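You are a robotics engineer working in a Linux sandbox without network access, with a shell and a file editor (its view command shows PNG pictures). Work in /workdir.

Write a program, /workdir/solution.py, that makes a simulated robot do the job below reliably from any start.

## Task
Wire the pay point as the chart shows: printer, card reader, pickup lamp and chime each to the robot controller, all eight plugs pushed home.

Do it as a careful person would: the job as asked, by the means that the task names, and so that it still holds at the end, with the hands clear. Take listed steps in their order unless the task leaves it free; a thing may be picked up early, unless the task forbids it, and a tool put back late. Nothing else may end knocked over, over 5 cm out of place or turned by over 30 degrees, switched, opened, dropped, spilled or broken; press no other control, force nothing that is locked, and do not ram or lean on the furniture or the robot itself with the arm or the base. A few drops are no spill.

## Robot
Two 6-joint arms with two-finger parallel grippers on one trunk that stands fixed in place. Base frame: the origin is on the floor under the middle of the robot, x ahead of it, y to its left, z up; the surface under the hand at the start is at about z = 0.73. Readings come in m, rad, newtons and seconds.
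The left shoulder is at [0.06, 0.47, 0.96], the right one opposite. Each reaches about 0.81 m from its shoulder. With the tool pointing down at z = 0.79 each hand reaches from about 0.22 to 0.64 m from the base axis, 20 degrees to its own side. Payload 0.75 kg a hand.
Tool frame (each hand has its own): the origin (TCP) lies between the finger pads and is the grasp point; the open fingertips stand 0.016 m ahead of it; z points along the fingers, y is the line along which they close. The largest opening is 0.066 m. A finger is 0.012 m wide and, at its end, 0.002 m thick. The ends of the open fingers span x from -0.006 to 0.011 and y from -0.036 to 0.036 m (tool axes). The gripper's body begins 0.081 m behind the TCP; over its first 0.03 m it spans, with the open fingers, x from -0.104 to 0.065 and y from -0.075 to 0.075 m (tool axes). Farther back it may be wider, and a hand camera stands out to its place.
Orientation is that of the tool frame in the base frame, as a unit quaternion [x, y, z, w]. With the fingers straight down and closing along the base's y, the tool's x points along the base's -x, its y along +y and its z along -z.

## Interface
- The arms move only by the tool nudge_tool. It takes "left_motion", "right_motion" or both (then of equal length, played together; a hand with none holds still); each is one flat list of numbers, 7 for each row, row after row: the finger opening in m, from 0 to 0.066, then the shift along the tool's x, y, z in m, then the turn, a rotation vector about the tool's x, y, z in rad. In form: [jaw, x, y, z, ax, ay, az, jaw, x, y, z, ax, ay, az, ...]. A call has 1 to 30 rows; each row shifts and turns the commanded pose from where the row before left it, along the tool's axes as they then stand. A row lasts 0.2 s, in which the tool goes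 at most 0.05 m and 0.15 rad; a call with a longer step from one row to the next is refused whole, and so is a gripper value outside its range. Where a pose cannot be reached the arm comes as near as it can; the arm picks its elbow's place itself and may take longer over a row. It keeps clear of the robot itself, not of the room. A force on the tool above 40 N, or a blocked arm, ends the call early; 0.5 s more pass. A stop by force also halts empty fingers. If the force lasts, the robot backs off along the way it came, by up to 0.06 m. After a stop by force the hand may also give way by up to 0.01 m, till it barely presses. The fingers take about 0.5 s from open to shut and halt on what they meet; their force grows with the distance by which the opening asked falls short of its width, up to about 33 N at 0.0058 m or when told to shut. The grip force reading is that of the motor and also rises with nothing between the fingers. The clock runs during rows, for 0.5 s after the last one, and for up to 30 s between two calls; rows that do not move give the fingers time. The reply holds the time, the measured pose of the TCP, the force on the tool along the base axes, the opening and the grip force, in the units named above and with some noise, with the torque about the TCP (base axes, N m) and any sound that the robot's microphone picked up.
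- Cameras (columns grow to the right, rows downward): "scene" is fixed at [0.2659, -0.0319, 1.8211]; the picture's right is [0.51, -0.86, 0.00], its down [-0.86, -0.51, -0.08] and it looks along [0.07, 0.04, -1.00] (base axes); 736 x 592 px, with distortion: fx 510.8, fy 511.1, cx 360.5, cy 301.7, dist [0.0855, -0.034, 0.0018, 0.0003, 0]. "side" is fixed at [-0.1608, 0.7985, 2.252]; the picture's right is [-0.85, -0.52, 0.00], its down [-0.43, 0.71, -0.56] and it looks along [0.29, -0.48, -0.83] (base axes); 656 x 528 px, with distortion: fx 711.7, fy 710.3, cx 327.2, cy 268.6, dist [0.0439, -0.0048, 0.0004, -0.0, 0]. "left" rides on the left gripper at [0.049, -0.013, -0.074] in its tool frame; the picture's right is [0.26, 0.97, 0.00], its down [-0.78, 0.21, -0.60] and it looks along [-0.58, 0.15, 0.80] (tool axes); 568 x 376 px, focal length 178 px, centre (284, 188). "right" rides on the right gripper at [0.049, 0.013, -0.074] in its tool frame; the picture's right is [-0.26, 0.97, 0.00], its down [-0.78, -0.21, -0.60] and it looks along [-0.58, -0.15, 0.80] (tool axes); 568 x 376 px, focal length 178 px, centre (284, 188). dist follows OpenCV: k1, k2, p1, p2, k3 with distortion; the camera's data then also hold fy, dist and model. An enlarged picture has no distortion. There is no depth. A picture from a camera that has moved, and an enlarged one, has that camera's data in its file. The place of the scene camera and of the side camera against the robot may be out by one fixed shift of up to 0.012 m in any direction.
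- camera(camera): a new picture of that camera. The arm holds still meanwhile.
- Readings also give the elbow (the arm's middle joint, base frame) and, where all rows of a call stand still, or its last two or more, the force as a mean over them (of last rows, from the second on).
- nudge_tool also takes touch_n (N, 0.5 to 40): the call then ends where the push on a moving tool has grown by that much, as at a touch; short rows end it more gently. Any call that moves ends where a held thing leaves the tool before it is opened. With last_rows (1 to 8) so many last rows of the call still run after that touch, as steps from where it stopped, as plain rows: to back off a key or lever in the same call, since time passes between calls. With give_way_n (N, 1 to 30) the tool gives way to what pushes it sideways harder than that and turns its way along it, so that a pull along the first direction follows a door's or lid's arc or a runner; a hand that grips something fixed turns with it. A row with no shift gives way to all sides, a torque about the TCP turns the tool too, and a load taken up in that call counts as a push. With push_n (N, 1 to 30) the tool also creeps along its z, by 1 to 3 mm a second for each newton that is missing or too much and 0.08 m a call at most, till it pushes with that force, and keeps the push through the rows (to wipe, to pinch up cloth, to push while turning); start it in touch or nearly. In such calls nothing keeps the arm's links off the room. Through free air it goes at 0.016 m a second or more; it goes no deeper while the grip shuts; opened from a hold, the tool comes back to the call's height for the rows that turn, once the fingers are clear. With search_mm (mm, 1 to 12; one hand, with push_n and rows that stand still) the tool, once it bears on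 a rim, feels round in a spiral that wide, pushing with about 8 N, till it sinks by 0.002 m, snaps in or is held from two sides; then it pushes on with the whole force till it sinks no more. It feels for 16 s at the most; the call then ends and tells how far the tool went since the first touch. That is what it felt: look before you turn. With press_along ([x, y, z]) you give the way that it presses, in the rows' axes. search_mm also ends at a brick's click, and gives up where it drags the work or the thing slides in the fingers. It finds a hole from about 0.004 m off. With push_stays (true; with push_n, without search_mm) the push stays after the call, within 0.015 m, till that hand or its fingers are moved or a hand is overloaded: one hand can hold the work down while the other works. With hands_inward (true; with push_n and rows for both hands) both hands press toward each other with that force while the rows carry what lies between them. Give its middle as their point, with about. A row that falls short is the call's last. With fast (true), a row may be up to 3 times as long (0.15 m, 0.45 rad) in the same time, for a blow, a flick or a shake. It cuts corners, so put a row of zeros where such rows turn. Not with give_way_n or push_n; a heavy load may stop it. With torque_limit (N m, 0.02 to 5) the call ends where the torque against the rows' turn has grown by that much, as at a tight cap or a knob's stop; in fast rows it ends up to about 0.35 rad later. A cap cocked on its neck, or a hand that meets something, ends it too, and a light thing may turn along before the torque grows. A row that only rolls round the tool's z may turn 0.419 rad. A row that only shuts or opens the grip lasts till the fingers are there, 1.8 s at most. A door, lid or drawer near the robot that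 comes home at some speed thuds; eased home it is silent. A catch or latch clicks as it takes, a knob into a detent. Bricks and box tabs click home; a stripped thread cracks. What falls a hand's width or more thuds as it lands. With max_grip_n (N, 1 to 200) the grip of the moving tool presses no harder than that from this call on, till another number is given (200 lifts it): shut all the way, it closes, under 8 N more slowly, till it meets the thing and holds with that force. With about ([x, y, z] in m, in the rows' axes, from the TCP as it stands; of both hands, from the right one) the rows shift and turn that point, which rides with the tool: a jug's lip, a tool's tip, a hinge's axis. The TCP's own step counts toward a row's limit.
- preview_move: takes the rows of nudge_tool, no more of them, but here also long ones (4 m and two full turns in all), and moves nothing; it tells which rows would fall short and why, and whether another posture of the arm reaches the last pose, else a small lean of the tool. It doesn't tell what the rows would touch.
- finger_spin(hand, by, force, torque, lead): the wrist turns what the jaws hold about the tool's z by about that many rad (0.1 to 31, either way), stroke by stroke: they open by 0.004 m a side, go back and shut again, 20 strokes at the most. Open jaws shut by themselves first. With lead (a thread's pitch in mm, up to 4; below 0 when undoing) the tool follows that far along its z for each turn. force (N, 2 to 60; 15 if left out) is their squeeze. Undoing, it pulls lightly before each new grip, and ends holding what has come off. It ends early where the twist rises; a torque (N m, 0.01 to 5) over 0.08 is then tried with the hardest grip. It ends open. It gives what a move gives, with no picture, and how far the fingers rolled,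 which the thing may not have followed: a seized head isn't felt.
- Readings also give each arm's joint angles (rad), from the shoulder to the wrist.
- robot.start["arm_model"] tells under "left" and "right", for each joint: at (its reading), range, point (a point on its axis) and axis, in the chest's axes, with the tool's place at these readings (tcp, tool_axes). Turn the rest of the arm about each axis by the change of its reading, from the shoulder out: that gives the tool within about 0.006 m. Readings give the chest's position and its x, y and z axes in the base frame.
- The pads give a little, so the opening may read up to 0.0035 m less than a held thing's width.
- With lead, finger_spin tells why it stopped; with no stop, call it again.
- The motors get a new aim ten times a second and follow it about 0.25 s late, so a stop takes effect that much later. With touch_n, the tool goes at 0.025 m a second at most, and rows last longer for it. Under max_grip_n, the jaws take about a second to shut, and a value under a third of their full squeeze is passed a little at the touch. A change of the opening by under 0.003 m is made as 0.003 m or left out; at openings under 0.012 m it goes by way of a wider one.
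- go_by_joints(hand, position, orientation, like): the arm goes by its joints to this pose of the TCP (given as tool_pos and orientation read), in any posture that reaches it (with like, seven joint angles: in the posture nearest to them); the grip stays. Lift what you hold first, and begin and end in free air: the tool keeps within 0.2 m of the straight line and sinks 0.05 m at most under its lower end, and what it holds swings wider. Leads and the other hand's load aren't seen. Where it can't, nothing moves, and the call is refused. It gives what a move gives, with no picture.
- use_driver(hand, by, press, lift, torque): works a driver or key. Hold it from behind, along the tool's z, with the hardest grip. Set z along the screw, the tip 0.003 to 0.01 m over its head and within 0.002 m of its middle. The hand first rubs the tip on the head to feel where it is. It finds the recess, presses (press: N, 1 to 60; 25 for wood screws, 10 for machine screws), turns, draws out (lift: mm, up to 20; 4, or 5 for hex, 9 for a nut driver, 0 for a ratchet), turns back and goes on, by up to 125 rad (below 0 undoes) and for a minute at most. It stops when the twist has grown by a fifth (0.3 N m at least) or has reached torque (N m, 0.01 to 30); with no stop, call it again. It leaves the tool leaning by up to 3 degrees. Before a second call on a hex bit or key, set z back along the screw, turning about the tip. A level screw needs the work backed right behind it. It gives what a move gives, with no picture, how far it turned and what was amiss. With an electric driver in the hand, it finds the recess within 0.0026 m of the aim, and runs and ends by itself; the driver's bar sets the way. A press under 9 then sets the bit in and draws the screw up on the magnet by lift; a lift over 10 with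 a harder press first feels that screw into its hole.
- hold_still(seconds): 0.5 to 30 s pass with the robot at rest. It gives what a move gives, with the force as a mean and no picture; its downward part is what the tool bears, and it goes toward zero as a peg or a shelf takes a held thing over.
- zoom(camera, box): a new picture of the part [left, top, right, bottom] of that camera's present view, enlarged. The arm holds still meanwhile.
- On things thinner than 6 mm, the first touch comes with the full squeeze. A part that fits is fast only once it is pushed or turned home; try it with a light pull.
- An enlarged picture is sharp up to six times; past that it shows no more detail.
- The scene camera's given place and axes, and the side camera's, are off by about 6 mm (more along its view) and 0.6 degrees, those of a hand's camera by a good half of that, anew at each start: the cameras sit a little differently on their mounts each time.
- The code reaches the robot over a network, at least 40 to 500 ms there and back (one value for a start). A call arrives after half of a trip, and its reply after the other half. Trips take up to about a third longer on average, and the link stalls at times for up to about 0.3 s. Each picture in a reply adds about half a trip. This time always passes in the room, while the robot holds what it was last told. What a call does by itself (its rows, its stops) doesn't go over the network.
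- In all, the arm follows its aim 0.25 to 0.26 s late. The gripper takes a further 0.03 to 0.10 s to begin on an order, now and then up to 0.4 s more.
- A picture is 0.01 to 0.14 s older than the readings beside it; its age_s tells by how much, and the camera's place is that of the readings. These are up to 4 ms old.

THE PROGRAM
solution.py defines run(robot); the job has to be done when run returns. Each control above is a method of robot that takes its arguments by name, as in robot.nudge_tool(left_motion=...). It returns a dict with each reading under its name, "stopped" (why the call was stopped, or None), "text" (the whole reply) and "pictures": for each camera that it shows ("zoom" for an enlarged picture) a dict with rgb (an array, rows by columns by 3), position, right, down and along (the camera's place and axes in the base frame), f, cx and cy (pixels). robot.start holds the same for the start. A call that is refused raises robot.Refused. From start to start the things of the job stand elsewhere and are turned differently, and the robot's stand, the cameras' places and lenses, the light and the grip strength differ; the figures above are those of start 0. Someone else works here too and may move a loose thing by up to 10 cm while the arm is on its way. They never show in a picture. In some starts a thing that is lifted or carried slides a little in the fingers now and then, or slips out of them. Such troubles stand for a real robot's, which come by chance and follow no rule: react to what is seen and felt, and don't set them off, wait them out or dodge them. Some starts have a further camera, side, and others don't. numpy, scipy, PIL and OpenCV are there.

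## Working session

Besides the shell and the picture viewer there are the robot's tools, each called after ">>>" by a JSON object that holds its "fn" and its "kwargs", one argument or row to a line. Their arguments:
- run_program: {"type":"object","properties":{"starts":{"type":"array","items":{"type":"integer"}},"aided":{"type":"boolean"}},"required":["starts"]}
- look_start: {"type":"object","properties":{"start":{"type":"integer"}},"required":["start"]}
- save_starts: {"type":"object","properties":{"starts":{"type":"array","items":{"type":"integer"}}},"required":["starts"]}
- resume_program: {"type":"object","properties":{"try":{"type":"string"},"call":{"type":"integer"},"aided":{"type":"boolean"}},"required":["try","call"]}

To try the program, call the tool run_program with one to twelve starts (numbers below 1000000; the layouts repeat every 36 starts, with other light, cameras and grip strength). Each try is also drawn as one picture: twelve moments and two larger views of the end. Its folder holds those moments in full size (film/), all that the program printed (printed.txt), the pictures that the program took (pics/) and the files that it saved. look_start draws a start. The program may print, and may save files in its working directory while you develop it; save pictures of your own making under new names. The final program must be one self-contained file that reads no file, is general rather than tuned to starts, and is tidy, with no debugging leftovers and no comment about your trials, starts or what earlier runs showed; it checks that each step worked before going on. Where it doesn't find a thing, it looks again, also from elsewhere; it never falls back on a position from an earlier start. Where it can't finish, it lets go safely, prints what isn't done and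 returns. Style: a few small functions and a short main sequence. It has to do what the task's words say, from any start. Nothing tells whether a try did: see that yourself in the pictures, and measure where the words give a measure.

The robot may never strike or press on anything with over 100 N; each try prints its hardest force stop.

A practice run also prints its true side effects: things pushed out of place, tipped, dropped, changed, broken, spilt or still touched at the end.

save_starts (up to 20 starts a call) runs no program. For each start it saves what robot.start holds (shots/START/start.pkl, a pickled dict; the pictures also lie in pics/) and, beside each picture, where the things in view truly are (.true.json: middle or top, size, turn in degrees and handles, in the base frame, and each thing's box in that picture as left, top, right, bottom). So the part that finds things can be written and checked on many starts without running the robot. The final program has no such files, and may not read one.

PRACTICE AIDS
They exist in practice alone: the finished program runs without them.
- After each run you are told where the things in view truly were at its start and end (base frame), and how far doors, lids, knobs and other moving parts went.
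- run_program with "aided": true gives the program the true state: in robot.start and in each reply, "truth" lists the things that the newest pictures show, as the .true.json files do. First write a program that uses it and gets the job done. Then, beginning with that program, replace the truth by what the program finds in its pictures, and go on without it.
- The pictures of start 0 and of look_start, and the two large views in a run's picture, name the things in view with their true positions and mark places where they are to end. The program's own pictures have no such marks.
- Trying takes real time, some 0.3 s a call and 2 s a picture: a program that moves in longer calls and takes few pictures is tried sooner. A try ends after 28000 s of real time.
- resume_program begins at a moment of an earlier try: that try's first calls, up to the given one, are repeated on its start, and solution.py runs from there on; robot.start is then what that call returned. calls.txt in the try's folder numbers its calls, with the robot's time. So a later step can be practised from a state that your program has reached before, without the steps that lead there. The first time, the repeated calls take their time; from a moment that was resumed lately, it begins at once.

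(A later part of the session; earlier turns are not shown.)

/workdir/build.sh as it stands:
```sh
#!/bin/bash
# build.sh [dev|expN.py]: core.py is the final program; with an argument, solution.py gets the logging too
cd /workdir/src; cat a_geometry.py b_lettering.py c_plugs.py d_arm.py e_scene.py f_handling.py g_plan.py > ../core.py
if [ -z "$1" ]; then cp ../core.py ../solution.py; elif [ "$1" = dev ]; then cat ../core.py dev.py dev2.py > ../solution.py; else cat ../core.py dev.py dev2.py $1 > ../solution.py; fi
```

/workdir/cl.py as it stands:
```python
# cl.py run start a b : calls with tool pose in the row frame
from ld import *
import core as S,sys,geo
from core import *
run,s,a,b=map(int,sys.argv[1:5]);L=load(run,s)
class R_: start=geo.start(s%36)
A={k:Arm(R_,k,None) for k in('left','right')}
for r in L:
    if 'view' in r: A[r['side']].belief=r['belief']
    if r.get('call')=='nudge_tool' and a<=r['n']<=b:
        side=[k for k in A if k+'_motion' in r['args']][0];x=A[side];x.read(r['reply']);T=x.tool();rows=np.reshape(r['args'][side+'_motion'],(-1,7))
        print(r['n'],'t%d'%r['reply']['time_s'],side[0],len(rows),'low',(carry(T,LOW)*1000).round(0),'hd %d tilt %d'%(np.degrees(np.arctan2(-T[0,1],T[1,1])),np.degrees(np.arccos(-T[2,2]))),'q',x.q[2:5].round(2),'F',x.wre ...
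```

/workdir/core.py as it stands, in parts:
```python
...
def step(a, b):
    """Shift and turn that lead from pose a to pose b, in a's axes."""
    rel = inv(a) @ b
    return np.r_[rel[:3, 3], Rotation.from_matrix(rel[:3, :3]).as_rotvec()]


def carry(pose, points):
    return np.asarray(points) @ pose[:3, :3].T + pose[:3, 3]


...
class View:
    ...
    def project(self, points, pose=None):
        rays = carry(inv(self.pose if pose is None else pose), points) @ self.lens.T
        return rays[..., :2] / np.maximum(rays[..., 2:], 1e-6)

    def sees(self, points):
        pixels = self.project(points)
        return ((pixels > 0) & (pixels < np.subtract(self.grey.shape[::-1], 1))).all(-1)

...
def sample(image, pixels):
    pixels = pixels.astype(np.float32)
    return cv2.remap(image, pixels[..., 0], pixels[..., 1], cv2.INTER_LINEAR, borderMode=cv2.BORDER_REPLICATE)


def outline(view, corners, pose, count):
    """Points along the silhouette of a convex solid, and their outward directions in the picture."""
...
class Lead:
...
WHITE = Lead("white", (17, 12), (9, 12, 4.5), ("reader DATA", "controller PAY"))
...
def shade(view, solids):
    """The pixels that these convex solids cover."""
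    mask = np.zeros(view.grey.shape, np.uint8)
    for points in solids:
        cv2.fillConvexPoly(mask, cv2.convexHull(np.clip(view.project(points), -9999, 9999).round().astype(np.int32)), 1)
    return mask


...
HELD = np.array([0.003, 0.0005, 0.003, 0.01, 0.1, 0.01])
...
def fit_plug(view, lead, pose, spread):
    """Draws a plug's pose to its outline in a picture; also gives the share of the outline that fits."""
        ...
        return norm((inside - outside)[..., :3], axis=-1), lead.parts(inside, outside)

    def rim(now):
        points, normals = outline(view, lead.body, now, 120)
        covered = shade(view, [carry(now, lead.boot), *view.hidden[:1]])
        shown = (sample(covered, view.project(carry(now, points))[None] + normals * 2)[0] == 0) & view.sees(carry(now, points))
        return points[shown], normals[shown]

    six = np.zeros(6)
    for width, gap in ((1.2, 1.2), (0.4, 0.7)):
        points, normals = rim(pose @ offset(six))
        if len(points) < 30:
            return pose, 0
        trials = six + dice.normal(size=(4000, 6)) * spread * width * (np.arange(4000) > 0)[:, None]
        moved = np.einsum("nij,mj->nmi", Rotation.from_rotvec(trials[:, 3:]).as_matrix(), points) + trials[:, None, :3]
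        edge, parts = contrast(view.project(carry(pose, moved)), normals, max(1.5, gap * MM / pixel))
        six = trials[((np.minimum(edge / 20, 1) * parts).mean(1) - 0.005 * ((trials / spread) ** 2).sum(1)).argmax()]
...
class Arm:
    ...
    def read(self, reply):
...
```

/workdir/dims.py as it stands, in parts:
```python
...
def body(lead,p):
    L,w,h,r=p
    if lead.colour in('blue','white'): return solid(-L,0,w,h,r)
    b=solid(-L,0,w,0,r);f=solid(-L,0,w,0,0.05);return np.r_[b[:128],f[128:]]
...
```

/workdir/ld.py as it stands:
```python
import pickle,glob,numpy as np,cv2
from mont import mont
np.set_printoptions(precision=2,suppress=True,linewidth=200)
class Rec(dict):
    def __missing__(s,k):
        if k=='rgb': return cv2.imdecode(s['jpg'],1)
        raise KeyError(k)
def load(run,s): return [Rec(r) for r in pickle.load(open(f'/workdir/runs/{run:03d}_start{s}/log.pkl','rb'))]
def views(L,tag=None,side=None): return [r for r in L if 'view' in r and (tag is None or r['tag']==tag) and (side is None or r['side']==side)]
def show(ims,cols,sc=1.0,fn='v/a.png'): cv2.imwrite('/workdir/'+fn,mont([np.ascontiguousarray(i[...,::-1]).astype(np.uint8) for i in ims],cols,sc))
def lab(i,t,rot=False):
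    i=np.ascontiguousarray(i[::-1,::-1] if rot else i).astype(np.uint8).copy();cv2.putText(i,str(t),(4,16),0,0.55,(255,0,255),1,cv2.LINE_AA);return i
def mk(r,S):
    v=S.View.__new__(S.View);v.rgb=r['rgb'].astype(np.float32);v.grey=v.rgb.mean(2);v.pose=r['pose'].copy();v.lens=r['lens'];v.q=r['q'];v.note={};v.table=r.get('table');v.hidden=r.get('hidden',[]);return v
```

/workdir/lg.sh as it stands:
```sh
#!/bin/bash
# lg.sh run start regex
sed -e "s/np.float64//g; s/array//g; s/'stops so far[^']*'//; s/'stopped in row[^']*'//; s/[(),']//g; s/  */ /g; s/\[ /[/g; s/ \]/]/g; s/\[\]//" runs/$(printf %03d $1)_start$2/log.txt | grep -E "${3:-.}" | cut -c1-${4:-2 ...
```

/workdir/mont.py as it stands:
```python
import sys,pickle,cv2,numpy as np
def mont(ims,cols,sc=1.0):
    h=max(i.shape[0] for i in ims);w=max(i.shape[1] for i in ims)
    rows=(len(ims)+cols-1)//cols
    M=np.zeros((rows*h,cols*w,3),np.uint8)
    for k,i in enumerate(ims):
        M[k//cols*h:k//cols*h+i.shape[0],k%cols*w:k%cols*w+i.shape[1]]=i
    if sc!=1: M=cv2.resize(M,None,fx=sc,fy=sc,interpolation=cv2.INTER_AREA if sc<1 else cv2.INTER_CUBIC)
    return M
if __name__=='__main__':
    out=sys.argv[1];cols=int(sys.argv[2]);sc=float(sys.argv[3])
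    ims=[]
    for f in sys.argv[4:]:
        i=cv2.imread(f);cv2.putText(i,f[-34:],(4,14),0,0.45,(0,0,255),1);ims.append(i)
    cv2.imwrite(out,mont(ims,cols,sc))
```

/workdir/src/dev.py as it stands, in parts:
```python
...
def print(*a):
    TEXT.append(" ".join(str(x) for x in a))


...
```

View /workdir/v/a.png

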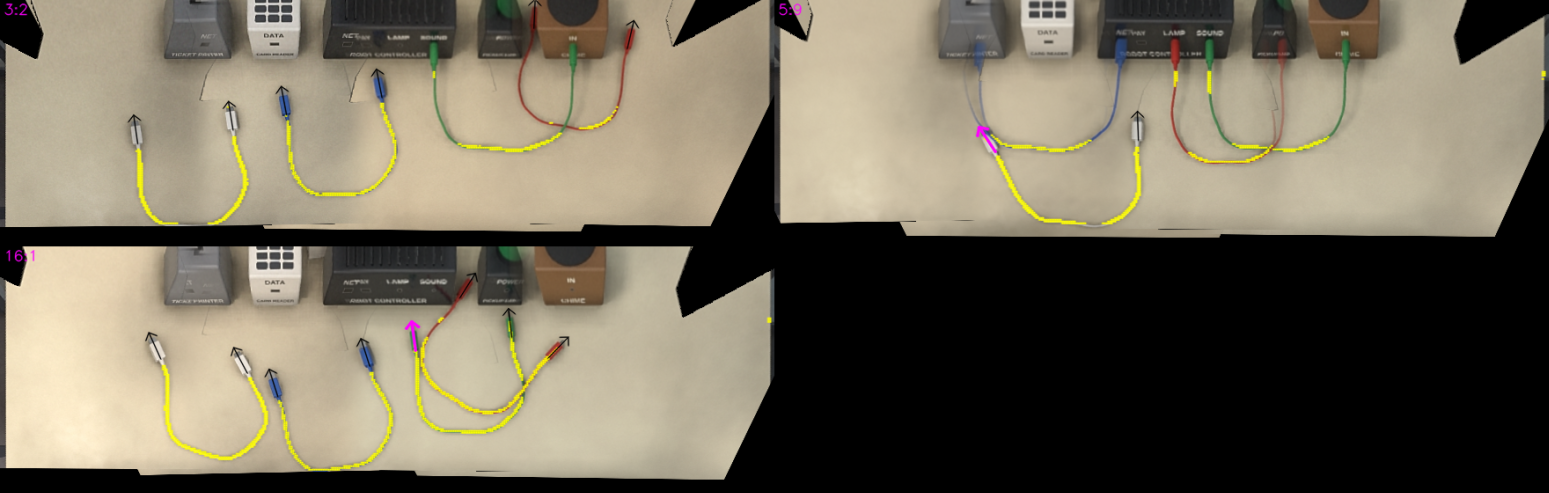

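```bash
cd /workdir && for p in "0 424 440" "3 339 355" "5 455 471"; do set -- $p; echo "## $1"; python cl.py 13 $1 $(($3-10)) $(($3-2)); ./lg.sh 13 $1 'looked|lined|fit ' 140 | awk -v a=$2 -v b=$3 '{n=$2; sub("n","",n); if(n+0>=a && n+0<=b) print}'; done; grep -h -i -E '"name"|fixed' shots/0/pics/*scene*.true.json | head -30
```

```text
## 0
430 t952 r 4 low [-63.  38.  67.] hd 1 tilt 39 q [ 1.16 -0.78  0.83] F [-2. -3.  2.] w16 
431 t954 r 3 low [-50.  30.  42.] hd 0 tilt 38 q [ 1.11 -0.77  0.83] F [-2. -3.  1.] w16 
432 t955 r 3 low [-44.  28.  40.] hd 0 tilt 37 q [ 1.08 -0.75  0.84] F [-2. -4.  0.] w16 
434 t958 r 3 low [-34.  27.  36.] hd 0 tilt 37 q [ 1.02 -0.74  0.86] F [-4. -4.  1.] w16 
435 t959 r 2 low [-30.  26.  37.] hd 0 tilt 37 q [ 1.01 -0.73  0.86] F [-3. -4.  1.] w16 
436 t960 r 2 low [-28.  28.  35.] hd 0 tilt 37 q [ 0.99 -0.72  0.86] F [-6. -4.  4.] w16 
437 t977 r 3 low [-28.  29.  35.] hd 2 tilt 36 q [ 1.01 -0.7   0.83] F [-14.  -0.   7.] w16 
 fit 426 white 0.77 [0.9 0. 0.3 0.6 -3.1 6.2]
 fit 426 white 0.78 [1. 0.3 0.4 2.7 -5. 16.5]
 fit 426 white 0.77 [1. 0.4 0.4 4.9 -5.4 21.2]
 looked n426 tip [-148.47 -5.53 33.38] rot [-19. -8. -538.] F [0.3 0.3 -1.9] w 15.9 slip [0.9 0.3 -3.1]
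 fit 429 white 0.91 [-0.5 0.2 0.1 -1.5 -3. 2.5]
 looked n429 tip [-59.12 7.09 41.32] rot [15. 9. 10.] F [1.6 3.9 -0.9] w 15.9 slip [0.5 0.5 -6.1]
 fit 433 white 0.96 [-0.1 0.1 0. -0.3 3.1 1.9]
 looked n433 tip [-15.6 2.07 2.98] rot [6. 0. 7.] F [-2.4 -4.1 0.2] w 15.9 slip [0.4 0.5 -3.]
 lined n435 tip [-2.15 -0.29 0.33] rot [-3. 2. 2.] F [-3.1 -4.2 1.3] w 15.9 slip [0.4 0.5 -3.]
 fit 438 white 0.95 [-0.1 0. 0.3 -0.4 -13.7 -5.1]
 looked n438 tip [-0.79 4.7 -1.01] rot [3. 1. 40.] F [-13.8 -0.3 6.8] w 15.8 slip [0.2 0.8 -16.8]
## 3
345 t660 l 4 low [-67.  66.  52.] hd -1 tilt 32 q [ 1.11 -0.59  0.86] F [-3.  3.  1.] w14 
346 t662 l 3 low [-51.  74.  39.] hd 0 tilt 31 q [ 1.06 -0.58  0.86] F [-2.  3.  1.] w14 
347 t663 l 3 low [-44.  74.  37.] hd 0 tilt 31 q [ 1.02 -0.57  0.88] F [-2.  4. -1.] w14 
349 t665 l 4 low [-35.  79.  34.] hd 0 tilt 30 q [ 0.98 -0.54  0.9 ] F [-2.  4.  1.] w14 
350 t666 l 3 low [-31.  78.  35.] hd 0 tilt 30 q [ 0.95 -0.53  0.91] F [-3.  5.  1.] w14 
351 t668 l 3 low [-30.  76.  33.] hd 0 tilt 30 q [ 0.92 -0.52  0.92] F [-5.  4.  1.] w14 
352 t672 l 3 low [-30.  74.  25.] hd 0 tilt 28 q [ 0.87 -0.48  0.95] F [-14.   7.   0.] w14 
 fit 340 blue 0.88 [-2.2 0.3 2.3 -1.3 -16.7 -5.]
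 looked n340 tip [-60.24 -38.42 40.15] rot [-10. 0. -736.] F [1.5 -1.3 -1.5] w 13.9 slip [-2.2 2.3 -16.7]
 fit 344 blue 0.95 [-0. 0. -0.1 -2.5 2.4 -0.6]
 looked n344 tip [-55.22 -0.31 39.26] rot [0. 3. -2.] F [-2.6 3.3 0.1] w 13.9 slip [-2.2 2.3 -14.4]
 fit 348 blue 1.00 [0.1 0. 0.1 -3.1 -11.3 -2.5]
 looked n348 tip [-14.87 -4.53 2.81] rot [-9. -18. -9.] F [-2.5 3.7 -1.] w 13.9 slip [-2.2 2.4 -25.7]
 lined n350 tip [-1.89 -0.28 0.29] rot [-0. -0. -1.] F [-3.3 4.7 0.9] w 13.9 slip [-2.2 2.4 -25.7]
 fit 353 blue 0.95 [0.6 0.1 0. -1. -30.5 0.5]
 looked n353 tip [-0.12 -5. -9.74] rot [11. 5. -23.] F [-14.5 7.3 0.4] w 13.9 slip [-1.5 2.4 -56.1]
## 5
461 t868 r 4 low [-62.  36.  52.] hd 1 tilt 33 q [ 1.09 -0.62  0.87] F [-2. -4.  0.] w16 
462 t869 r 3 low [-49.  30.  42.] hd 0 tilt 32 q [ 1.04 -0.6   0.87] F [-3. -4.  1.] w16 
463 t871 r 3 low [-43.  29.  39.] hd 0 tilt 31 q [ 1.01 -0.58  0.88] F [-2. -3.  2.] w16 
465 t872 r 3 low [-33.  25.  36.] hd 0 tilt 31 q [ 0.96 -0.57  0.9 ] F [-2. -3.  1.] w16 
466 t873 r 2 low [-31.  26.  36.] hd 0 tilt 32 q [ 0.95 -0.58  0.91] F [-4. -4.  0.] w16 
467 t875 r 3 low [-28.  30.  35.] hd 0 tilt 32 q [ 0.91 -0.56  0.91] F [-6. -3.  2.] w16 
468 t892 r 3 low [-28.  33.  32.] hd 2 tilt 30 q [ 0.88 -0.52  0.92] F [-6.  4.  1.] w16 
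 fit 456 white 0.90 [0.7 -0.1 -0.4 0.9 0.9 0.4]
 looked n456 tip [-139.05 14.73 38.66] rot [-4. 1. -26.] F [1.1 2. -2.] w 15.9 slip [0.7 -0.4 0.9]
 fit 460 white 0.94 [-1.1 0.2 0.4 -0.6 -4.8 -2.2]
 looked n460 tip [-56.01 1.36 40.07] rot [1. -0. 3.] F [-2.2 -2.3 0.3] w 15.9 slip [-0.3 0. -3.9]
 fit 464 white 1.00 [-0.2 0. 0. -1.1 7.2 -0.8]
 looked n464 tip [-15.94 3.42 2.67] rot [7. 4. 10.] F [-2.5 -3.4 1.6] w 15.9 slip [-0.5 0. 3.4]
 lined n466 tip [-3.48 0.41 -0.27] rot [-4. -1. 1.] F [-3.6 -4.1 0.2] w 15.9 slip [-0.5 0. 3.4]
 fit 469 white 0.99 [-0.6 -0. 1.4 -0. -71. -3.2]
 looked n469 tip [-0.68 8.47 -2.33] rot [0. -48. 31.] F [-6. 3.8 1.3] w 15.9 slip [-1.1 1.4 -67.7]
{"time_s": 0.0, "things": [{"name": "blue lead", "centre": [0.364, 0.039, 0.733], "corners": [[0.313, 0.099, 0.732], [0.353, -0.037, 0.732], [0.47, -0.019, 0.737], [0.43, 0.14, 0.737]], "top_z": 0.737, "box": [315, 230, 405, 311]}, {"name": "blue plug", "centre": [0.494, -0.013, 0.737], "size": [0.015, 0.014, 0.053], "yaw": -76.0, "tilt": 90, "foot_top_z": [0.73, 0.744], "box": [402, 229, 414, 254]}, {"name": "blue plug", "centre": [0.454, 0.146, 0.737], "size": [0.015, 0.014, 0.053], "yaw": -76.0, "tilt": 90, "foot_top_z": [0.73, 0.744], "box": [328, 206, 340, 231]}, {"name": "white lead", "centre": [0.367, 0.383, 0.733], "corners": [[0.301, 0.345, 0.732], [0.388, 0.264, 0.736], [0.487, 0.395, 0.736], [0.38, 0.46, 0.732]], "top_z": 0.736, "box": [187, 145, 270, 231]}, {"name": "white plug", "centre": [0.406, 0.251, 0.736], "size": [0.017, 0.012, 0.049], "yaw": -127.0, "tilt": 90, "foot_top_z": [0.73, 0.742], "box": [269, 208, 281, 219]}, {"name": "white plug", "centre": [0.505, 0.381, 0.736], "size": [0.017, 0.012, 0.049], "yaw": -127.0, "tilt": 90, "foot_top_z": [0.73, 0.742], "box": [241, 136, 264,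 149]}, {"name": "red lead", "centre": [0.303, -0.393, 0.733], "corners": [[0.246, -0.34, 0.732], [0.301, -0.473, 0.732], [0.416, -0.437, 0.736], [0.356, -0.284, 0.736]], "top_z": 0.736, "box": [477, 365, 569, 444]}, {"name": "red plug", "centre": [0.378, -0.276, 0.736], "size": [0.013, 0.013, 0.05], "yaw": -69.0, "tilt": 90, "foot_top_z": [0.73, 0.743], "box": [485, 341, 493, 366]}, {"name": "red plug", "centre": [0.437, -0.428, 0.736], "size": [0.013, 0.013, 0.05], "yaw": -69.0, "tilt": 90, "foot_top_z": [0.73, 0.743], "box": [565, 370, 571, 379]}, {"name": "green lead", "centre": [0.384, -0.224, 0.733], "corners": [[0.341, -0.156, 0.732], [0.365, -0.298, 0.732], [0.484, -0.292, 0.736], [0.46, -0.129, 0.736]], "top_z": 0.736, "box": [426, 284, 522, 369]}, {"name": "green plug", "centre": [0.485, -0.126, 0.736], "size": [0.012, 0.012, 0.054], "yaw": -82.0, "tilt": 90, "foot_top_z": [0.73, 0.742], "box": [446, 261, 457, 284]}, {"name": "green plug", "centre": [0.509, -0.288, 0.736], "size": [0.012, 0.012, 0.054], "yaw": -82.0, "tilt": 90, "foot_top_z": [0.73, 0.742], "box": [520, 290, 530, 315]}]}
```

```bash
cd /workdir && cat ld.py t12.py; cat geo.py | head -30; ls shots | wc -l; ./lg.sh 13 16 '=====|SURVEY|DRAW|Starting|STOP|HEARD' 170 | head -24; python cl.py 13 16 29 70 | head -40
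```

```text
import pickle,glob,numpy as np,cv2
from mont import mont
np.set_printoptions(precision=2,suppress=True,linewidth=200)
class Rec(dict):
    def __missing__(s,k):
        if k=='rgb': return cv2.imdecode(s['jpg'],1)
        raise KeyError(k)
def load(run,s): return [Rec(r) for r in pickle.load(open(f'/workdir/runs/{run:03d}_start{s}/log.pkl','rb'))]
def views(L,tag=None,side=None): return [r for r in L if 'view' in r and (tag is None or r['tag']==tag) and (side is None or r['side']==side)]
def show(ims,cols,sc=1.0,fn='v/a.png'): cv2.imwrite('/workdir/'+fn,mont([np.ascontiguousarray(i[...,::-1]).astype(np.uint8) for i in ims],cols,sc))
def lab(i,t,rot=False):
    i=np.ascontiguousarray(i[::-1,::-1] if rot else i).astype(np.uint8).copy();cv2.putText(i,str(t),(4,16),0,0.55,(255,0,255),1,cv2.LINE_AA);return i
def mk(r,S):
    v=S.View.__new__(S.View);v.rgb=r['rgb'].astype(np.float32);v.grey=v.rgb.mean(2);v.pose=r['pose'].copy();v.lens=r['lens'];v.q=r['q'];v.note={};v.table=r.get('table');v.hidden=r.get('hidden',[]);return v
# offline planner check on the surveys of run 12
from ld import *
import core as S,sys,time,geo
from core import *
F=Faces()
def P(p): return "None" if p is None else "(%d %d %d)" % (p[0, 3] * 1000, p[1, 3] * 1000, np.degrees(heading(p)))
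S.plug_in=lambda a,l,p,t,s: print('      plug_in',a.side,P(p),s,int(np.degrees(t)))
S.relay=lambda a,l,p,t,s: print('      relay',a.side,P(p),P(s),int(np.degrees(t)))
S.tug=lambda a,p,s: print('      tug',a.side,P(p),s)
Wiring.use=lambda w,a:a;Wiring.check=lambda *a:None
for s in map(int,sys.argv[1].split(',')):
    class R_: start=geo.start(s)
    R=views(load(12,s),'survey');V=[mk(r,S) for r in R];arms=[]
    for k in (0,2):
        r=R[k];a=Arm(R_,r['side'],F);a.belief,a.cov,a.mount=r['belief'].copy(),r['cov'].copy(),r['mount'];a.located_at=r['q']+1
        for v in V[k:k+2]: v.pose=a.eye(v.q);a.locate(v)
        arms.append(a)
    w=Wiring(arms);w.scene=Scene(V);t=time.time()
    O=sorted([o for l in LEADS for o in w.options(l)],key=lambda o:o[0])
    print(s,'row y %.3f'%-arms[0].middle,'%.1fs'%(time.time()-t),*['%s %s %.2f;'%(o[1][0],o[1][1].split()[-1],o[0]) for o in O if o[0]<1.79 or o[1][0]!='free'])
    for o in O:
        if o[1][0] in('move','fetch') or o[1][0]=='free' and o[0]<1.5:
            t=time.time();print('   ',o[1],end='')
            try:o[2]()
            except Trouble as e: print(e)
            if time.time()-t>3: print('        %.1fs'%(time.time()-t))
import numpy as np, cv2, pickle, json
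from scipy.spatial.transform import Rotation as Rot
def camR(p): return np.array([p['right'],p['down'],p['along']],float).T
def K(p): return np.array([[p['f'],0,p['cx']],[0,p.get('fy',p['f']),p['cy']],[0,0,1.]])
def proj(p,X):
    X=np.atleast_2d(X).astype(float)
    Y=(X-np.array(p['position']))@camR(p)
    x,y=Y[:,0]/Y[:,2],Y[:,1]/Y[:,2]
    if 'dist' in p:
        k1,k2,p1,p2,k3=p['dist'];r=x*x+y*y;g=1+k1*r+k2*r*r
        x,y=x*g+2*p1*x*y+p2*(r+2*x*x),y*g+p1*(r+2*y*y)+2*p2*x*y
    return np.c_[p['cx']+p['f']*x,p['cy']+p.get('fy',p['f'])*y]
def ray(p,uv):
    uv=np.atleast_2d(uv).astype(float)
    n=cv2.undistortPoints(uv[:,None],K(p),np.array(p.get('dist',np.zeros(5)),float))[:,0]
    return np.c_[n,np.ones(len(n))]@camR(p).T
def onz(p,uv,z):
    d=ray(p,uv);o=np.array(p['position'])
    return o+d*((z-o[2])/d[:,2])[:,None]
def start(s): return pickle.load(open(f'/workdir/shots/{s}/start.pkl','rb'))
def ortho(p,z,x0=0.2,x1=0.85,y0=-0.6,y1=0.6,res=0.001):
    xs=np.arange(x1,x0,-res);ys=np.arange(y1,y0,-res)
    X,Y=np.meshgrid(xs,ys,indexing='ij')
    uv=proj(p,np.c_[X.ravel(),Y.ravel(),np.full(X.size,z)]).reshape(*X.shape,2).astype(np.float32)
    return cv2.remap(p['rgb'],uv[...,0],uv[...,1],cv2.INTER_CUBIC)
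36
SURVEY n26 b:-75 39 18-127 196 18 g:-46 -43 7C-24 -207 7 w:13 256 27-64 399 27 r:-68 -294 -4337 -138 -33
DRAW white 13 256 27
===== tug n26 t65 left -33 230 -150 [-0.12 0. 0.]
SURVEY n49 b:-127 195 17-76 40 20 g:-47 -43 7C-25 -208 6 w:-64 398 24-89 252 28 r:-68 -294 -4337 -138 -32
DRAW red 37 -138 -32
===== tug n49 t113 right -24 -91 140 [-0.12 0. 0.]
 STOP 56 stopped in row 2 right hand: the force on the tool passed its limit at 41 N the readings are from after the
Starting over with this step: the right hand was stopped: stopped in row 2 right hand: the force on the tool passed its limit at 41 N the readings are from after the stop
SURVEY n67 b:-76 39 18-127 196 17 g:-25 -208 6-47 -44 6C w:-89 253 28-64 399 24 r:-68 -294 -4337 -138 -33
===== relay n67 t145 right blue -76 39 18 -130 78 0 tilt 22
SURVEY n100 b:-127 193 0-134 83 9 g:-47 -44 7C-24 -207 7 w:-89 253 29-64 398 23 r:-68 -293 -4337 -138 -32
===== plug_in n100 t214 left blue -134 83 9 controller NET tilt 32 q [0.88 1.05 0.87 -0.52 0.95 1.1]
 STOP 130 stopped in row 3 left hand: it sank and bears again or is held from two sides; the commanded pose is now th
 HEARD 138 nudge_tool [heard: snap]
SURVEY n155 b:-128 193 -5 g:-47 -43 7C-24 -207 7 w:-89 252 28-64 398 22 r:-68 -294 -4337 -138 -33
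===== plug_in n155 t298 left blue -128 193 -5 printer NET tilt 22 q [0.46 0.61 1.71 -0.33 0.54 0.69]
 HEARD 194 nudge_tool [heard: snap]
SURVEY n211 b: g:-25 -208 7-47 -43 7C w:-88 251 23-64 398 22 r:-68 -294 -4338 -139 -32
===== plug_in n211 t397 right green -25 -208 7 chime IN tilt 26 q [0.28 0.53 1.89 -0.44 0.35 0.58]
 STOP 239 stopped in row 3 right hand: it sank and bears again or is held from two sides; the commanded pose is now t
 HEARD 247 nudge_tool [heard: snap]
SURVEY n263 b: g:-47 -41 27 w:-89 252 25-64 398 22 r:-73 -294 -2838 -137 -21
===== plug_in n263 t474 right red -73 -294 -28 lamp POWER tilt 22 q [0.54 0.67 1.6 -0.4 0.62 0.74]
 STOP 288 stopped in row 3 right hand: it sank and bears again or is held from two sides; the commanded pose is now t
29 t77 l 5 low [-35. 224.  36.] hd 30 tilt 6 q [ 1.2  -0.08  1.08] F [0. 0. 1.] w26 
30 t78 l 3 low [-41. 223.  11.] hd 29 tilt 5 q [ 1.2  -0.09  1.05] F [-4.  0.  4.] w26 
31 t79 l 2 low [-44. 221.   1.] hd 29 tilt 5 q [ 1.21 -0.08  1.03] F [-2. -1.  6.] w26 
32 t81 l 3 low [-43. 222.   1.] hd 29 tilt 5 q [ 1.21 -0.08  1.02] F [-2. -1. 10.] w2 
33 t82 l 2 low [-40. 234.   1.] hd 30 tilt 5 q [ 1.21 -0.09  1.05] F [ 2. -1. -1.] w2 
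34 t83 l 2 low [-41. 235.   4.] hd 30 tilt 5 q [ 1.21 -0.09  1.06] F [ 0. -0. -3.] w2 
35 t84 l 2 low [-37. 230.  13.] hd 30 tilt 5 q [ 1.21 -0.09  1.05] F [ 1.  0. -2.] w2 
36 t88 l 16 low [-152.  225.   16.] hd 29 tilt 6 q [ 1.72 -0.13  0.8 ] F [ 2. -2. -1.] w2 
37 t89 l 2 low [-151.  224.   16.] hd 29 tilt 6 q [ 1.72 -0.13  0.79] F [ 2. -2. -1.] w2 
38 t90 l 2 low [-149.  222.    8.] hd 29 tilt 6 q [ 1.72 -0.13  0.76] F [-1. -0.  0.] w2 
39 t91 l 3 low [-150.  223.    6.] hd 29 tilt 7 q [ 1.73 -0.14  0.74] F [1. 0. 1.] w20 
40 t92 l 4 low [-163.  226.   48.] hd 29 tilt 6 q [ 1.76 -0.13  0.84] F [ 2. -2. -1.] w20 
41 t93 l 2 low [-164.  223.   56.] hd 29 tilt 6 q [ 1.76 -0.12  0.85] F [ 1. -0. -1.] w20 
42 t98 l 22 low [-201.  189.  332.] hd -13 tilt 1 q [1.12 0.   1.74] F [-1.  2. -1.] w66 
44 t103 l 20 low [-177.  473.  341.] hd -14 tilt 2 q [1.65 0.04 1.64] F [ 2. -2.  1.] w66 
46 t108 r 21 low [-202.  -81.  325.] hd 14 tilt 2 q [ 1.09 -0.08  1.76] F [-2. -2. -2.] w66 
48 t113 r 21 low [-223. -343.  332.] hd 14 tilt 1 q [ 1.79 -0.04  1.63] F [2. 1. 1.] w66 
50 t124 r 30 low [ -57. -131.  136.] hd -31 tilt 17 q [ 1.12 -0.35  1.4 ] F [-4. -2.  0.] w26 
51 t125 r 6 low [-27. -94. 102.] hd -39 tilt 19 q [ 0.93 -0.4   1.36] F [-3. -3. -1.] w26 
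53 t127 r 5 low [-26. -80.  38.] hd -39 tilt 20 q [ 0.96 -0.42  1.22] F [-4. -0.  4.] w26 
54 t128 r 3 low [-29. -79.  21.] hd -38 tilt 20 q [ 0.99 -0.44  1.17] F [-8. -0. 16.] w24 
55 t130 r 3 low [-28. -77.  21.] hd -39 tilt 20 q [ 0.97 -0.43  1.18] F [-23. -10.  30.] w22 
56 t131 r 3 low [-30. -78.  20.] hd -39 tilt 20 q [ 0.97 -0.43  1.19] F [-3. -1.  0.] w25 stopped in row 2 (right hand): the force on the tool passed 
57 t132 r 3 low [-36. -74.  19.] hd -39 tilt 20 q [ 0.98 -0.42  1.19] F [-7. -4.  2.] w41 
58 t133 r 4 low [-41. -82.  63.] hd -39 tilt 20 q [ 1.04 -0.42  1.24] F [ 3.  3. -1.] w43 
59 t134 r 2 low [-51. -73.  69.] hd -38 tilt 20 q [ 1.05 -0.42  1.25] F [ 3.  3. -2.] w43 
60 t139 r 21 low [-214.  -93.  352.] hd 13 tilt 1 q [ 1.08 -0.06  1.81] F [ 0.  1. -1.] w66 
62 t145 r 23 low [-218. -350.  315.] hd 14 tilt 2 q [ 1.85 -0.02  1.55] F [2. 0. 1.] w66 
64 t150 l 20 low [-191.  199.  320.] hd -14 tilt 1 q [ 1.17 -0.01  1.7 ] F [-2.  2. -1.] w66 
66 t154 l 18 low [-187.  424.  322.] hd -14 tilt 1 q [1.71 0.02 1.58] F [ 1. -1.  1.] w66 
68 t165 r 30 low [-117.   13.  108.] hd 18 tilt 20 q [ 1.23 -0.33  1.  ] F [-3. -3.  1.] w33 
69 t166 r 2 low [-113.   25.  100.] hd 18 tilt 21 q [ 1.19 -0.33  0.97] F [-2. -3.  1.] w33 
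70 t167 r 2 low [-114.   35.  101.] hd 18 tilt 22 q [ 1.16 -0.33  0.97] F [-1. -2.  1.] w33 
```

```bash
cd /workdir && python cl.py 13 0 372 386;  python cl.py 13 0 512 530; ./lg.sh 13 0 '=====|SURVEY|DRAW|Starting|STOP' 150 | tail -14; for s in 0 3 5; do ./lg.sh 13 $s 'pinched' 60 | awk '{printf "%s %s %s | ", $4,$5,$6}'; done
```

```text
372 t814 l 2 low [-247.  264.   13.] hd -29 tilt 5 q [ 2.16 -0.14  0.46] F [ 2. -2. -2.] w2 
373 t815 l 2 low [-244.  261.    9.] hd -29 tilt 7 q [ 2.17 -0.15  0.43] F [-1. -1.  1.] w2 
374 t817 l 3 low [-244.  261.    9.] hd -29 tilt 7 q [ 2.17 -0.15  0.43] F [0. 0. 1.] w20 
375 t818 l 5 low [-258.  265.   53.] hd -29 tilt 6 q [ 2.19 -0.13  0.56] F [ 1. -1. -2.] w20 
376 t823 l 18 low [-214.  207.  312.] hd -14 tilt 1 q [ 1.34 -0.06  1.59] F [-2.  3. -1.] w66 
378 t828 l 19 low [-195.  459.  307.] hd -13 tilt 1 q [ 1.84 -0.02  1.49] F [ 2. -1.  1.] w66 
380 t834 r 20 low [-196. -104.  349.] hd 14 tilt 2 q [ 1.12 -0.03  1.74] F [-1. -2. -2.] w66 
382 t840 r 20 low [-207. -321.  310.] hd 14 tilt 1 q [ 1.82 -0.01  1.51] F [2. 2. 1.] w66 
384 t850 l 22 low [-232.  218.  102.] hd -55 tilt 21 q [2.2  0.01 0.39] F [-1.  0.  1.] w35 
385 t853 l 7 low [-227.  213.   51.] hd -56 tilt 21 q [2.19 0.12 0.26] F [-2.  1.  2.] w35 
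514 t1175 r 10 low [-168. -284.   19.] hd -3 tilt 31 q [ 2.46 -1.98  0.37] F [-1. -1.  1.] w31 
517 t1178 r 4 low [-167. -281.    9.] hd -3 tilt 32 q [ 2.45 -2.05  0.39] F [-0. -1.  0.] w31 
518 t1179 r 4 low [-166. -280.    2.] hd -3 tilt 32 q [ 2.45 -2.13  0.4 ] F [-3. -0.  6.] w31 
519 t1181 r 2 low [-166. -280.    2.] hd -3 tilt 32 q [ 2.45 -2.14  0.41] F [-5. -3. 14.] w31 
520 t1182 r 2 low [-166. -279.    2.] hd -2 tilt 32 q [ 2.45 -2.14  0.41] F [-8. -3. 19.] w32 
521 t1183 r 3 low [-166. -281.    2.] hd -2 tilt 32 q [ 2.45 -2.15  0.41] F [-1. -1.  1.] w12 stopped in row 1 (right hand): the force on the tool passed 
522 t1185 r 4 low [-200. -281.    7.] hd -3 tilt 32 q [ 2.54 -2.1   0.45] F [ 1.  0. -1.] w11 
523 t1189 r 18 low [-202. -279.   73.] hd -2 tilt 32 q [ 2.56 -1.45  0.39] F [ 1.  2. -2.] w11 
525 t1197 r 30 low [-111. -103.   77.] hd 0 tilt 34 q [ 1.8  -0.88  0.68] F [-2. -1.  0.] w11 
526 t1200 r 12 low [-78. -33.  78.] hd 0 tilt 32 q [ 1.43 -0.67  0.78] F [-1. -2.  1.] w11 
529 t1203 r 4 low [-64. -12.  52.] hd 2 tilt 33 q [ 1.35 -0.69  0.73] F [-1. -3.  1.] w12 
530 t1205 r 3 low [-45. -22.  41.] hd 0 tilt 32 q [ 1.31 -0.68  0.73] F [-3. -3.  1.] w12 
DRAW white -120 290 -31
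===== tug n362 t791 left -168 319 150 [-0.08 -0.06 0.]
SURVEY n383 b: g: w:-204 196 -55 r:-116 -243 -9C
===== relay n383 t828 left white -204 196 -55 -130 26 0 tilt 22
SURVEY n410 b: g: w:-123 9 -31 r:-116 -243 -10C
===== plug_in n410 t913 right white -123 9 -31 controller PAY tilt 38 q [0.93 1.03 0.95 -0.72 0.86 1.34]
 STOP 452 stopped in row 3 right hand: it sank and bears again or is held from two sides; the commanded pose is now t
SURVEY n477 b: g: w:-290 681 95 r:-116 -243 -9C
DRAW red -116 -243 -9
===== tug n487 t1089 right -180 -232 160 [-0.04 -0.06 0.]
SURVEY n508 b: g: w: r:-149 -282 -3
===== plug_in n508 t1141 right red -149 -282 -3 controller LAMP tilt 32 q [0.84 0.9 1.18 -0.62 0.77 1.23]
 STOP 521 stopped in row 1 right hand: the force on the tool passed its limit at 40 N the readings are from after the
 STOP 536 stopped in row 3 right hand: it sank and bears again or is held from two sides; the commanded pose is now t
[1.78 1.1 2.07] | [2.76 0.77 3.07] | [1.82 -0.53 2.23] | [0.99 -0.12 2.45] | [-0.66 5.92 1.13] | [-0.52 -1.32 -0.27] | [3.04 -2.52 1.68] | [-4.02 -1.77 0.37] | [1.61 -1.01 0.66] | [0.95 0.15 0.31] | [-0.32 1.19 0.96] | [1.81 -0.25 2.35] | [0.71 2.95 2.59] | [2.99 -0.06 1.82] | [-1.25 0.24 0.01] | [0.45 -1.07 1.53] | [0.47 -0.07 0.81] | [1.21 -0.13 1.57] | [2.71 1.32 1.16] | [2.12 -0.08 0.11] | [1.73 0.46 -0.04] | [0.98 -0.06 -0.09] | [0.88 -2.07 0.54] | [1.89 -0.42 2.86] | [2.18 1.08 1.04] | [-0.9 0.88 -1.29] | [0.75 1.13 -0.86] | [0.15 0.87 0.67] | [2.07 -2.64 0.87] | [2.07 1.83 0.75] | [1.58 0.23 1.23] | [-0.2 0.17 0.08] | [0.23 -1.47 -0.33] | [-1.49 -0.49 0.16] | [1.85 -0.5 0.37] | [0.54 0.07 0.15] | [0.39 1.63 -0.87] | 
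```

```bash
cd /workdir && cp core.py core_old.py && python - <<'EOF'
import re
p='src/c_plugs.py';s=open(p).read()
old=s[s.index("    def rim(now):"):s.index("    six = np.zeros(6)")]
new='''    def rim(now):
        # A metal tip that is not in its socket blends into a white body.
        parts = [lead.body, lead.tip][:1 + (lead is WHITE and carry(pose, X * lead.reach)[0] < 0.002)]
        found = []
        for part, count in zip(parts, (120, 70)):
            points, normals = outline(view, part, now, count)
            covered = shade(view, [carry(now, other) for other in [lead.boot, *parts] if other is not part] + view.hidden[:1])
            shown = (sample(covered, view.project(carry(now, points))[None] + normals * 2)[0] == 0) & view.sees(carry(now, points))
            found.append((points[shown], normals[shown]))
        return map(np.concatenate, zip(*found))

'''
s=s.replace(old,new);open(p,'w').write(s)
EOF
./build.sh dev
cat > t14.py <<'EOF'
# old against new white fits on the recorded pictures
from ld import *
import core as S, core_old as O, sys
from core import *
ims=[]
for s in (0,3,5,16):
    L=load(13,s);last=None
    for r in views(L):
        F=[f for f in r.get('fits',[]) if f[0]=='white' and r['lens'][0,0]>500]
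        if not F or r['tag']=='survey': continue
        c,p0,sp,P,q=F[0]
        kind='H' if sp[1]<0.0004 or abs(sp[0]/sp[1]-6)<.01 else 'L' if sp[1]>0.003 else 'P'
        if kind=='P': continue
        v=mk(r,S);v.hidden=v.hidden[:2]
        if kind=='H':
            # the picture's pose before locate: keep the plug where it was relative to the camera
            p0=p0
        out=[]
        for M in (O,S):
            tool=r['tool']
            Q,qq=M.fit_plug(v,M.WHITE,P if kind=='H' else p0,sp if kind=='L' else HELD)
            tip=carry(inv(tool)@Q,X*0.009)*1000
            out.append('%.2f tip %s pitch %4d'%(qq,tip.round(1),step(P,Q)[4]*1000) if kind=='H' else '%.2f %s'%(qq,(step(P,Q)*1000).round(1)[[0,1,2,5]]))
        print(s,r['view'],kind,*out,sep=' | ')
EOF
python t14.py | head -90
```

```text
0 | 271 | L | 1.00 [-0.  0. -0. -0.] | 0.95 [ 0.1  0.   0.  -1.1]
0 | 274 | L | 1.00 [ 0.  0.  0. -0.] | 0.95 [-0.1  0.   0.   2. ]
0 | 282 | H | 0.92 tip [-21.2  -0.5  21. ] pitch   -9 | 0.94 tip [-20.8  -0.3  21.3] pitch   15
0 | 287 | H | 0.92 tip [-21.5  -0.3  21. ] pitch   -8 | 0.79 tip [-20.    0.4  23.5] pitch   92
0 | 291 | H | 0.91 tip [-20.9  -0.5  20.3] pitch   -1 | 0.71 tip [-22.1  -0.9  16.6] pitch -124
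0 | 296 | H | 0.86 tip [-21.8  -0.1  14.7] pitch  -73 | 0.86 tip [-21.8  -0.1  14.7] pitch  -73
0 | 387 | L | 1.00 [ 0. -0.  0. -0.] | 0.98 [-0.   0.1 -0.   4.1]
0 | 390 | L | 1.00 [-0. -0.  0. -0.] | 1.00 [-0.2  0.  -0.1  5. ]
0 | 416 | L | 1.00 [ 0. -0.  0.  0.] | 0.92 [ 0.  -0.  -0.  -0.6]
0 | 419 | L | 0.96 [-0.  0.  0. -0.] | 0.91 [-0.5 -0.  -0.4 -5.8]
0 | 426 | H | 0.74 tip [-17.9   0.5  29.3] pitch   -2 | 0.74 tip [-17.9   0.5  29.3] pitch   -2
0 | 429 | H | 0.91 tip [-17.5   0.6  28.8] pitch    0 | 0.91 tip [-17.5   0.6  28.8] pitch    0
0 | 433 | H | 0.96 tip [-17.5   0.5  28.8] pitch    0 | 0.96 tip [-17.5   0.5  28.8] pitch    0
0 | 438 | H | 0.95 tip [-17.6   0.1  28.5] pitch    0 | 0.95 tip [-17.6   0.1  28.5] pitch    0
0 | 444 | H | 1.00 tip [-17.4   0.2  28.2] pitch    1 | 1.00 tip [-17.4   0.2  28.2] pitch    1
0 | 448 | H | 0.97 tip [-17.5   0.2  28.2] pitch    0 | 0.97 tip [-17.5   0.2  28.2] pitch    0
0 | 453 | H | 0.99 tip [-18.5   0.   26.9] pitch   -2 | 0.99 tip [-18.5   0.   26.9] pitch   -2
3 | 398 | L | 0.98 [-0. -0. -0.  0.] | 0.94 [ 0.1  0.   0.2 -0.3]
3 | 401 | L | 1.00 [-0.  0. -0.  0.] | 0.98 [-0.1  0.  -0.   3.2]
3 | 427 | L | 0.94 [-0. -0.  0. -0.] | 0.95 [ 0.1  0.1 -0.4  1.2]
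3 | 430 | L | 0.94 [ 0. -0. -0.  0.] | 0.94 [-0.2  0.1 -0.2  5.5]
3 | 436 | H | 0.77 tip [-19.7   0.   20.4] pitch  -11 | 0.81 tip [-19.3   0.   20.7] pitch   15
3 | 440 | H | 0.90 tip [-20.    0.1  20.2] pitch   -3 | 0.88 tip [-19.3   0.1  20.6] pitch   33
3 | 444 | H | 0.81 tip [-19.3   0.1  20. ] pitch    8 | 0.70 tip [-20.5  -0.4  16.9] pitch -101
3 | 471 | L | 1.00 [ 0.  0.  0. -0.] | 0.90 [ -1.   -0.1  -1.5 -10.2]
3 | 474 | L | 0.96 [-0. -0.  0.  0.] | 0.90 [-0.6 -0.  -0.5 -6.8]
3 | 481 | H | 0.81 tip [-17.7  -0.3  29.4] pitch   -6 | 0.81 tip [-17.7  -0.3  29.4] pitch   -6
3 | 484 | H | 0.91 tip [-16.8  -0.   28.1] pitch    2 | 0.91 tip [-16.8  -0.   28.1] pitch    2
3 | 488 | H | 0.99 tip [-16.8  -0.   28.2] pitch    0 | 0.99 tip [-16.8  -0.   28.2] pitch    0
5 | 140 | L | 1.00 [ 0. -0.  0. -0.] | 0.98 [-0.3  0.  -0.1  7.7]
5 | 143 | L | 0.99 [ 0. -0.  0.  0.] | 0.98 [-0.4  0.  -0.1  8.2]
5 | 169 | L | 0.97 [-0.  0.  0.  0.] | 0.90 [-0.  -0.  -2.   1.4]
5 | 172 | L | 0.98 [-0. -0.  0.  0.] | 0.96 [-0.5 -0.  -0.3 -4. ]
5 | 179 | H | 0.77 tip [-18.7  -0.4  30. ] pitch   -5 | 0.77 tip [-18.7  -0.4  30. ] pitch   -5
5 | 182 | H | 0.93 tip [-17.7   0.1  28.7] pitch    3 | 0.93 tip [-17.7   0.1  28.7] pitch    3
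5 | 186 | H | 0.96 tip [-17.7   0.1  28.9] pitch    0 | 0.96 tip [-17.7   0.1  28.9] pitch    0
5 | 191 | H | 0.92 tip [-18.8  -0.   26.2] pitch    0 | 0.92 tip [-18.8  -0.   26.2] pitch    0
5 | 444 | L | 0.97 [ 0. -0.  0.  0.] | 0.77 [ 0.1  0.  -0.3  0.8]
5 | 447 | L | 0.98 [ 0.  0.  0. -0.] | 0.91 [ -0.8  -0.1  -0.7 -12.4]
5 | 456 | H | 0.89 tip [-19.7  -0.2  26.8] pitch   -3 | 0.92 tip [-19.6  -0.2  26.8] pitch   -2
5 | 460 | H | 0.95 tip [-18.6   0.1  25.5] pitch    4 | 0.93 tip [-18.6   0.1  25.5] pitch    4
5 | 464 | H | 1.00 tip [-18.6   0.1  25.6] pitch    1 | 1.00 tip [-18.6   0.1  25.6] pitch    0
5 | 469 | H | 0.99 tip [-19.2  -0.   23.6] pitch    0 | 0.97 tip [-18.6  -0.1  23.8] pitch   23
5 | 475 | H | 0.88 tip [-19.8   0.1  22.3] pitch    0 | 0.90 tip [-19.1  -0.1  22.8] pitch   33
5 | 479 | H | 1.00 tip [-19.8  -0.   22.7] pitch    0 | 0.91 tip [-19.1  -0.3  23.3] pitch   36
5 | 484 | H | 1.00 tip [-20.   -0.1  20.7] pitch   -3 | 0.89 tip [-19.1  -0.5  22. ] pitch   54
5 | 540 | L | 0.93 [-0.  0.  0. -0.] | 0.93 [-0.1  0.  -0.2  3.4]
5 | 543 | L | 0.95 [ 0.  0.  0. -0.] | 0.94 [-0.4  0.  -0.2  6.2]
5 | 550 | H | 0.87 tip [-21.3  -0.8  19.7] pitch    0 | 0.98 tip [-20.3   0.1  22. ] pitch   76
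5 | 554 | H | 0.82 tip [-21.3  -0.8  19.4] pitch    1 | 0.92 tip [-20.2   0.2  21.7] pitch   83
5 | 558 | H | 0.85 tip [-20.3   0.   21. ] pitch    0 | 0.65 tip [-22.   -0.9  15.7] pitch -173
5 | 563 | H | 0.99 tip [-18.3   0.   24. ] pitch    1 | 1.00 tip [-17.8   0.2  24.2] pitch   24
5 | 569 | H | 0.82 tip [-18.1  -0.   24.1] pitch    0 | 0.81 tip [-17.8  -0.   24.3] pitch   17
5 | 573 | H | 0.85 tip [-18.1   0.1  24.7] pitch   64 | 0.80 tip [-18.9  -0.3  23.7] pitch   24
5 | 578 | H | 0.94 tip [-15.2   0.1  27.9] pitch  139 | 0.94 tip [-15.2   0.1  27.9] pitch  139
5 | 604 | L | 0.98 [-0.  0. -0. -0.] | 0.94 [-0.2  0.1 -0.1  6.4]
5 | 607 | L | 0.96 [ 0. -0. -0. -0.] | 0.97 [-0.5  0.1 -0.1  9.6]
5 | 614 | H | 0.78 tip [-21.6  -0.1  21.1] pitch  -14 | 0.85 tip [-20.4   0.4  22.9] pitch   63
5 | 618 | H | 0.85 tip [-21.3  -0.5  20.6] pitch    3 | 0.89 tip [-20.3   0.3  22.7] pitch   77
5 | 622 | H | 0.91 tip [-20.2  -0.1  21.6] pitch    4 | 0.62 tip [-21.9  -0.5  17.1] pitch -152
5 | 627 | H | 1.00 tip [-18.    0.1  24.9] pitch    3 | 1.00 tip [-17.6   0.1  24.8] pitch   18
5 | 633 | H | 0.85 tip [-18.    0.   24.9] pitch    0 | 0.84 tip [-17.6   0.   24.8] pitch   14
5 | 637 | H | 0.81 tip [-18.7  -0.7  23.9] pitch   -1 | 0.84 tip [-18.6  -0.4  24.6] pitch   11
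5 | 642 | H | 0.81 tip [-14.6  -0.5  28.5] pitch   87 | 0.81 tip [-14.6  -0.5  28.5] pitch   87
5 | 663 | L | 1.00 [0. 0. 0. 0.] | 0.97 [-0.3  0.1 -0.   8.5]
5 | 666 | L | 0.99 [-0.  0.  0.  0.] | 0.97 [-0.4  0.1 -0.2  8.4]
5 | 673 | H | 0.91 tip [-20.8   0.1  21.7] pitch   -8 | 0.92 tip [-20.3   0.3  22. ] pitch   17
5 | 677 | H | 0.94 tip [-20.7   0.2  21.8] pitch    0 | 0.93 tip [-20.1   0.3  21.8] pitch   25
5 | 681 | H | 0.94 tip [-20.2   0.1  21.3] pitch    1 | 0.81 tip [-21.   -0.5  19.7] pitch  -52
5 | 686 | H | 0.95 tip [-20.1   0.   19.2] pitch   -1 | 0.95 tip [-20.1   0.   19.2] pitch   -1
16 | 361 | L | 0.99 [0. 0. 0. 0.] | 0.97 [-0.2  0.1 -0.1  4.4]
16 | 364 | L | 0.95 [0. 0. 0. 0.] | 0.98 [-0.2  0.1 -0.2  4.6]
16 | 391 | L | 0.96 [ 0.  0.  0. -0.] | 0.95 [-0.   0.  -0.1  1.1]
16 | 394 | L | 0.95 [-0.  0. -0.  0.] | 0.95 [-0.1  0.1 -0.3  3.1]
16 | 401 | H | 0.84 tip [-20.8   0.1  21.3] pitch   -1 | 0.85 tip [-20.3   0.1  21.5] pitch   24
16 | 405 | H | 0.93 tip [-21.    0.1  21.2] pitch   -2 | 0.60 tip [-22.4  -0.3  17.2] pitch -138
16 | 409 | H | 0.62 tip [-22.2  -0.6  14.1] pitch -201 | 0.75 tip [-21.2  -0.4  18.9] pitch  -56
16 | 414 | H | 0.96 tip [-20.7   0.1  17.8] pitch   -2 | 0.96 tip [-20.7   0.1  17.8] pitch   -2
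16 | 443 | L | 0.97 [ 0.  0.  0. -0.] | 0.87 [ -1.   -0.1  -1.9 -12.2]
16 | 446 | L | 0.98 [0. 0. 0. 0.] | 0.90 [-0.7 -0.  -0.6 -6.8]
16 | 453 | H | 0.73 tip [-18.5   0.1  29.8] pitch   -6 | 0.73 tip [-19.2   0.   29.7] pitch  -50
16 | 456 | H | 0.95 tip [-17.7   0.2  28.9] pitch    1 | 0.95 tip [-17.7   0.2  28.9] pitch    1
16 | 460 | H | 1.00 tip [-17.7   0.3  28.8] pitch    0 | 1.00 tip [-17.7   0.3  28.8] pitch    0
16 | 465 | H | 0.84 tip [-19.   -0.2  26.9] pitch   -3 | 0.87 tip [-18.9  -0.2  26.9] pitch   -1
16 | 471 | H | 0.91 tip [-19.2   0.   25.6] pitch    1 | 0.94 tip [-18.7   0.1  25.4] pitch   17
16 | 475 | H | 1.00 tip [-19.3   0.   25.9] pitch    1 | 1.00 tip [-18.9   0.   25.8] pitch   14
16 | 480 | H | 0.84 tip [-20.1  -0.1  24.2] pitch   -3 | 0.84 tip [-20.1  -0.1  24.2] pitch   -3
```

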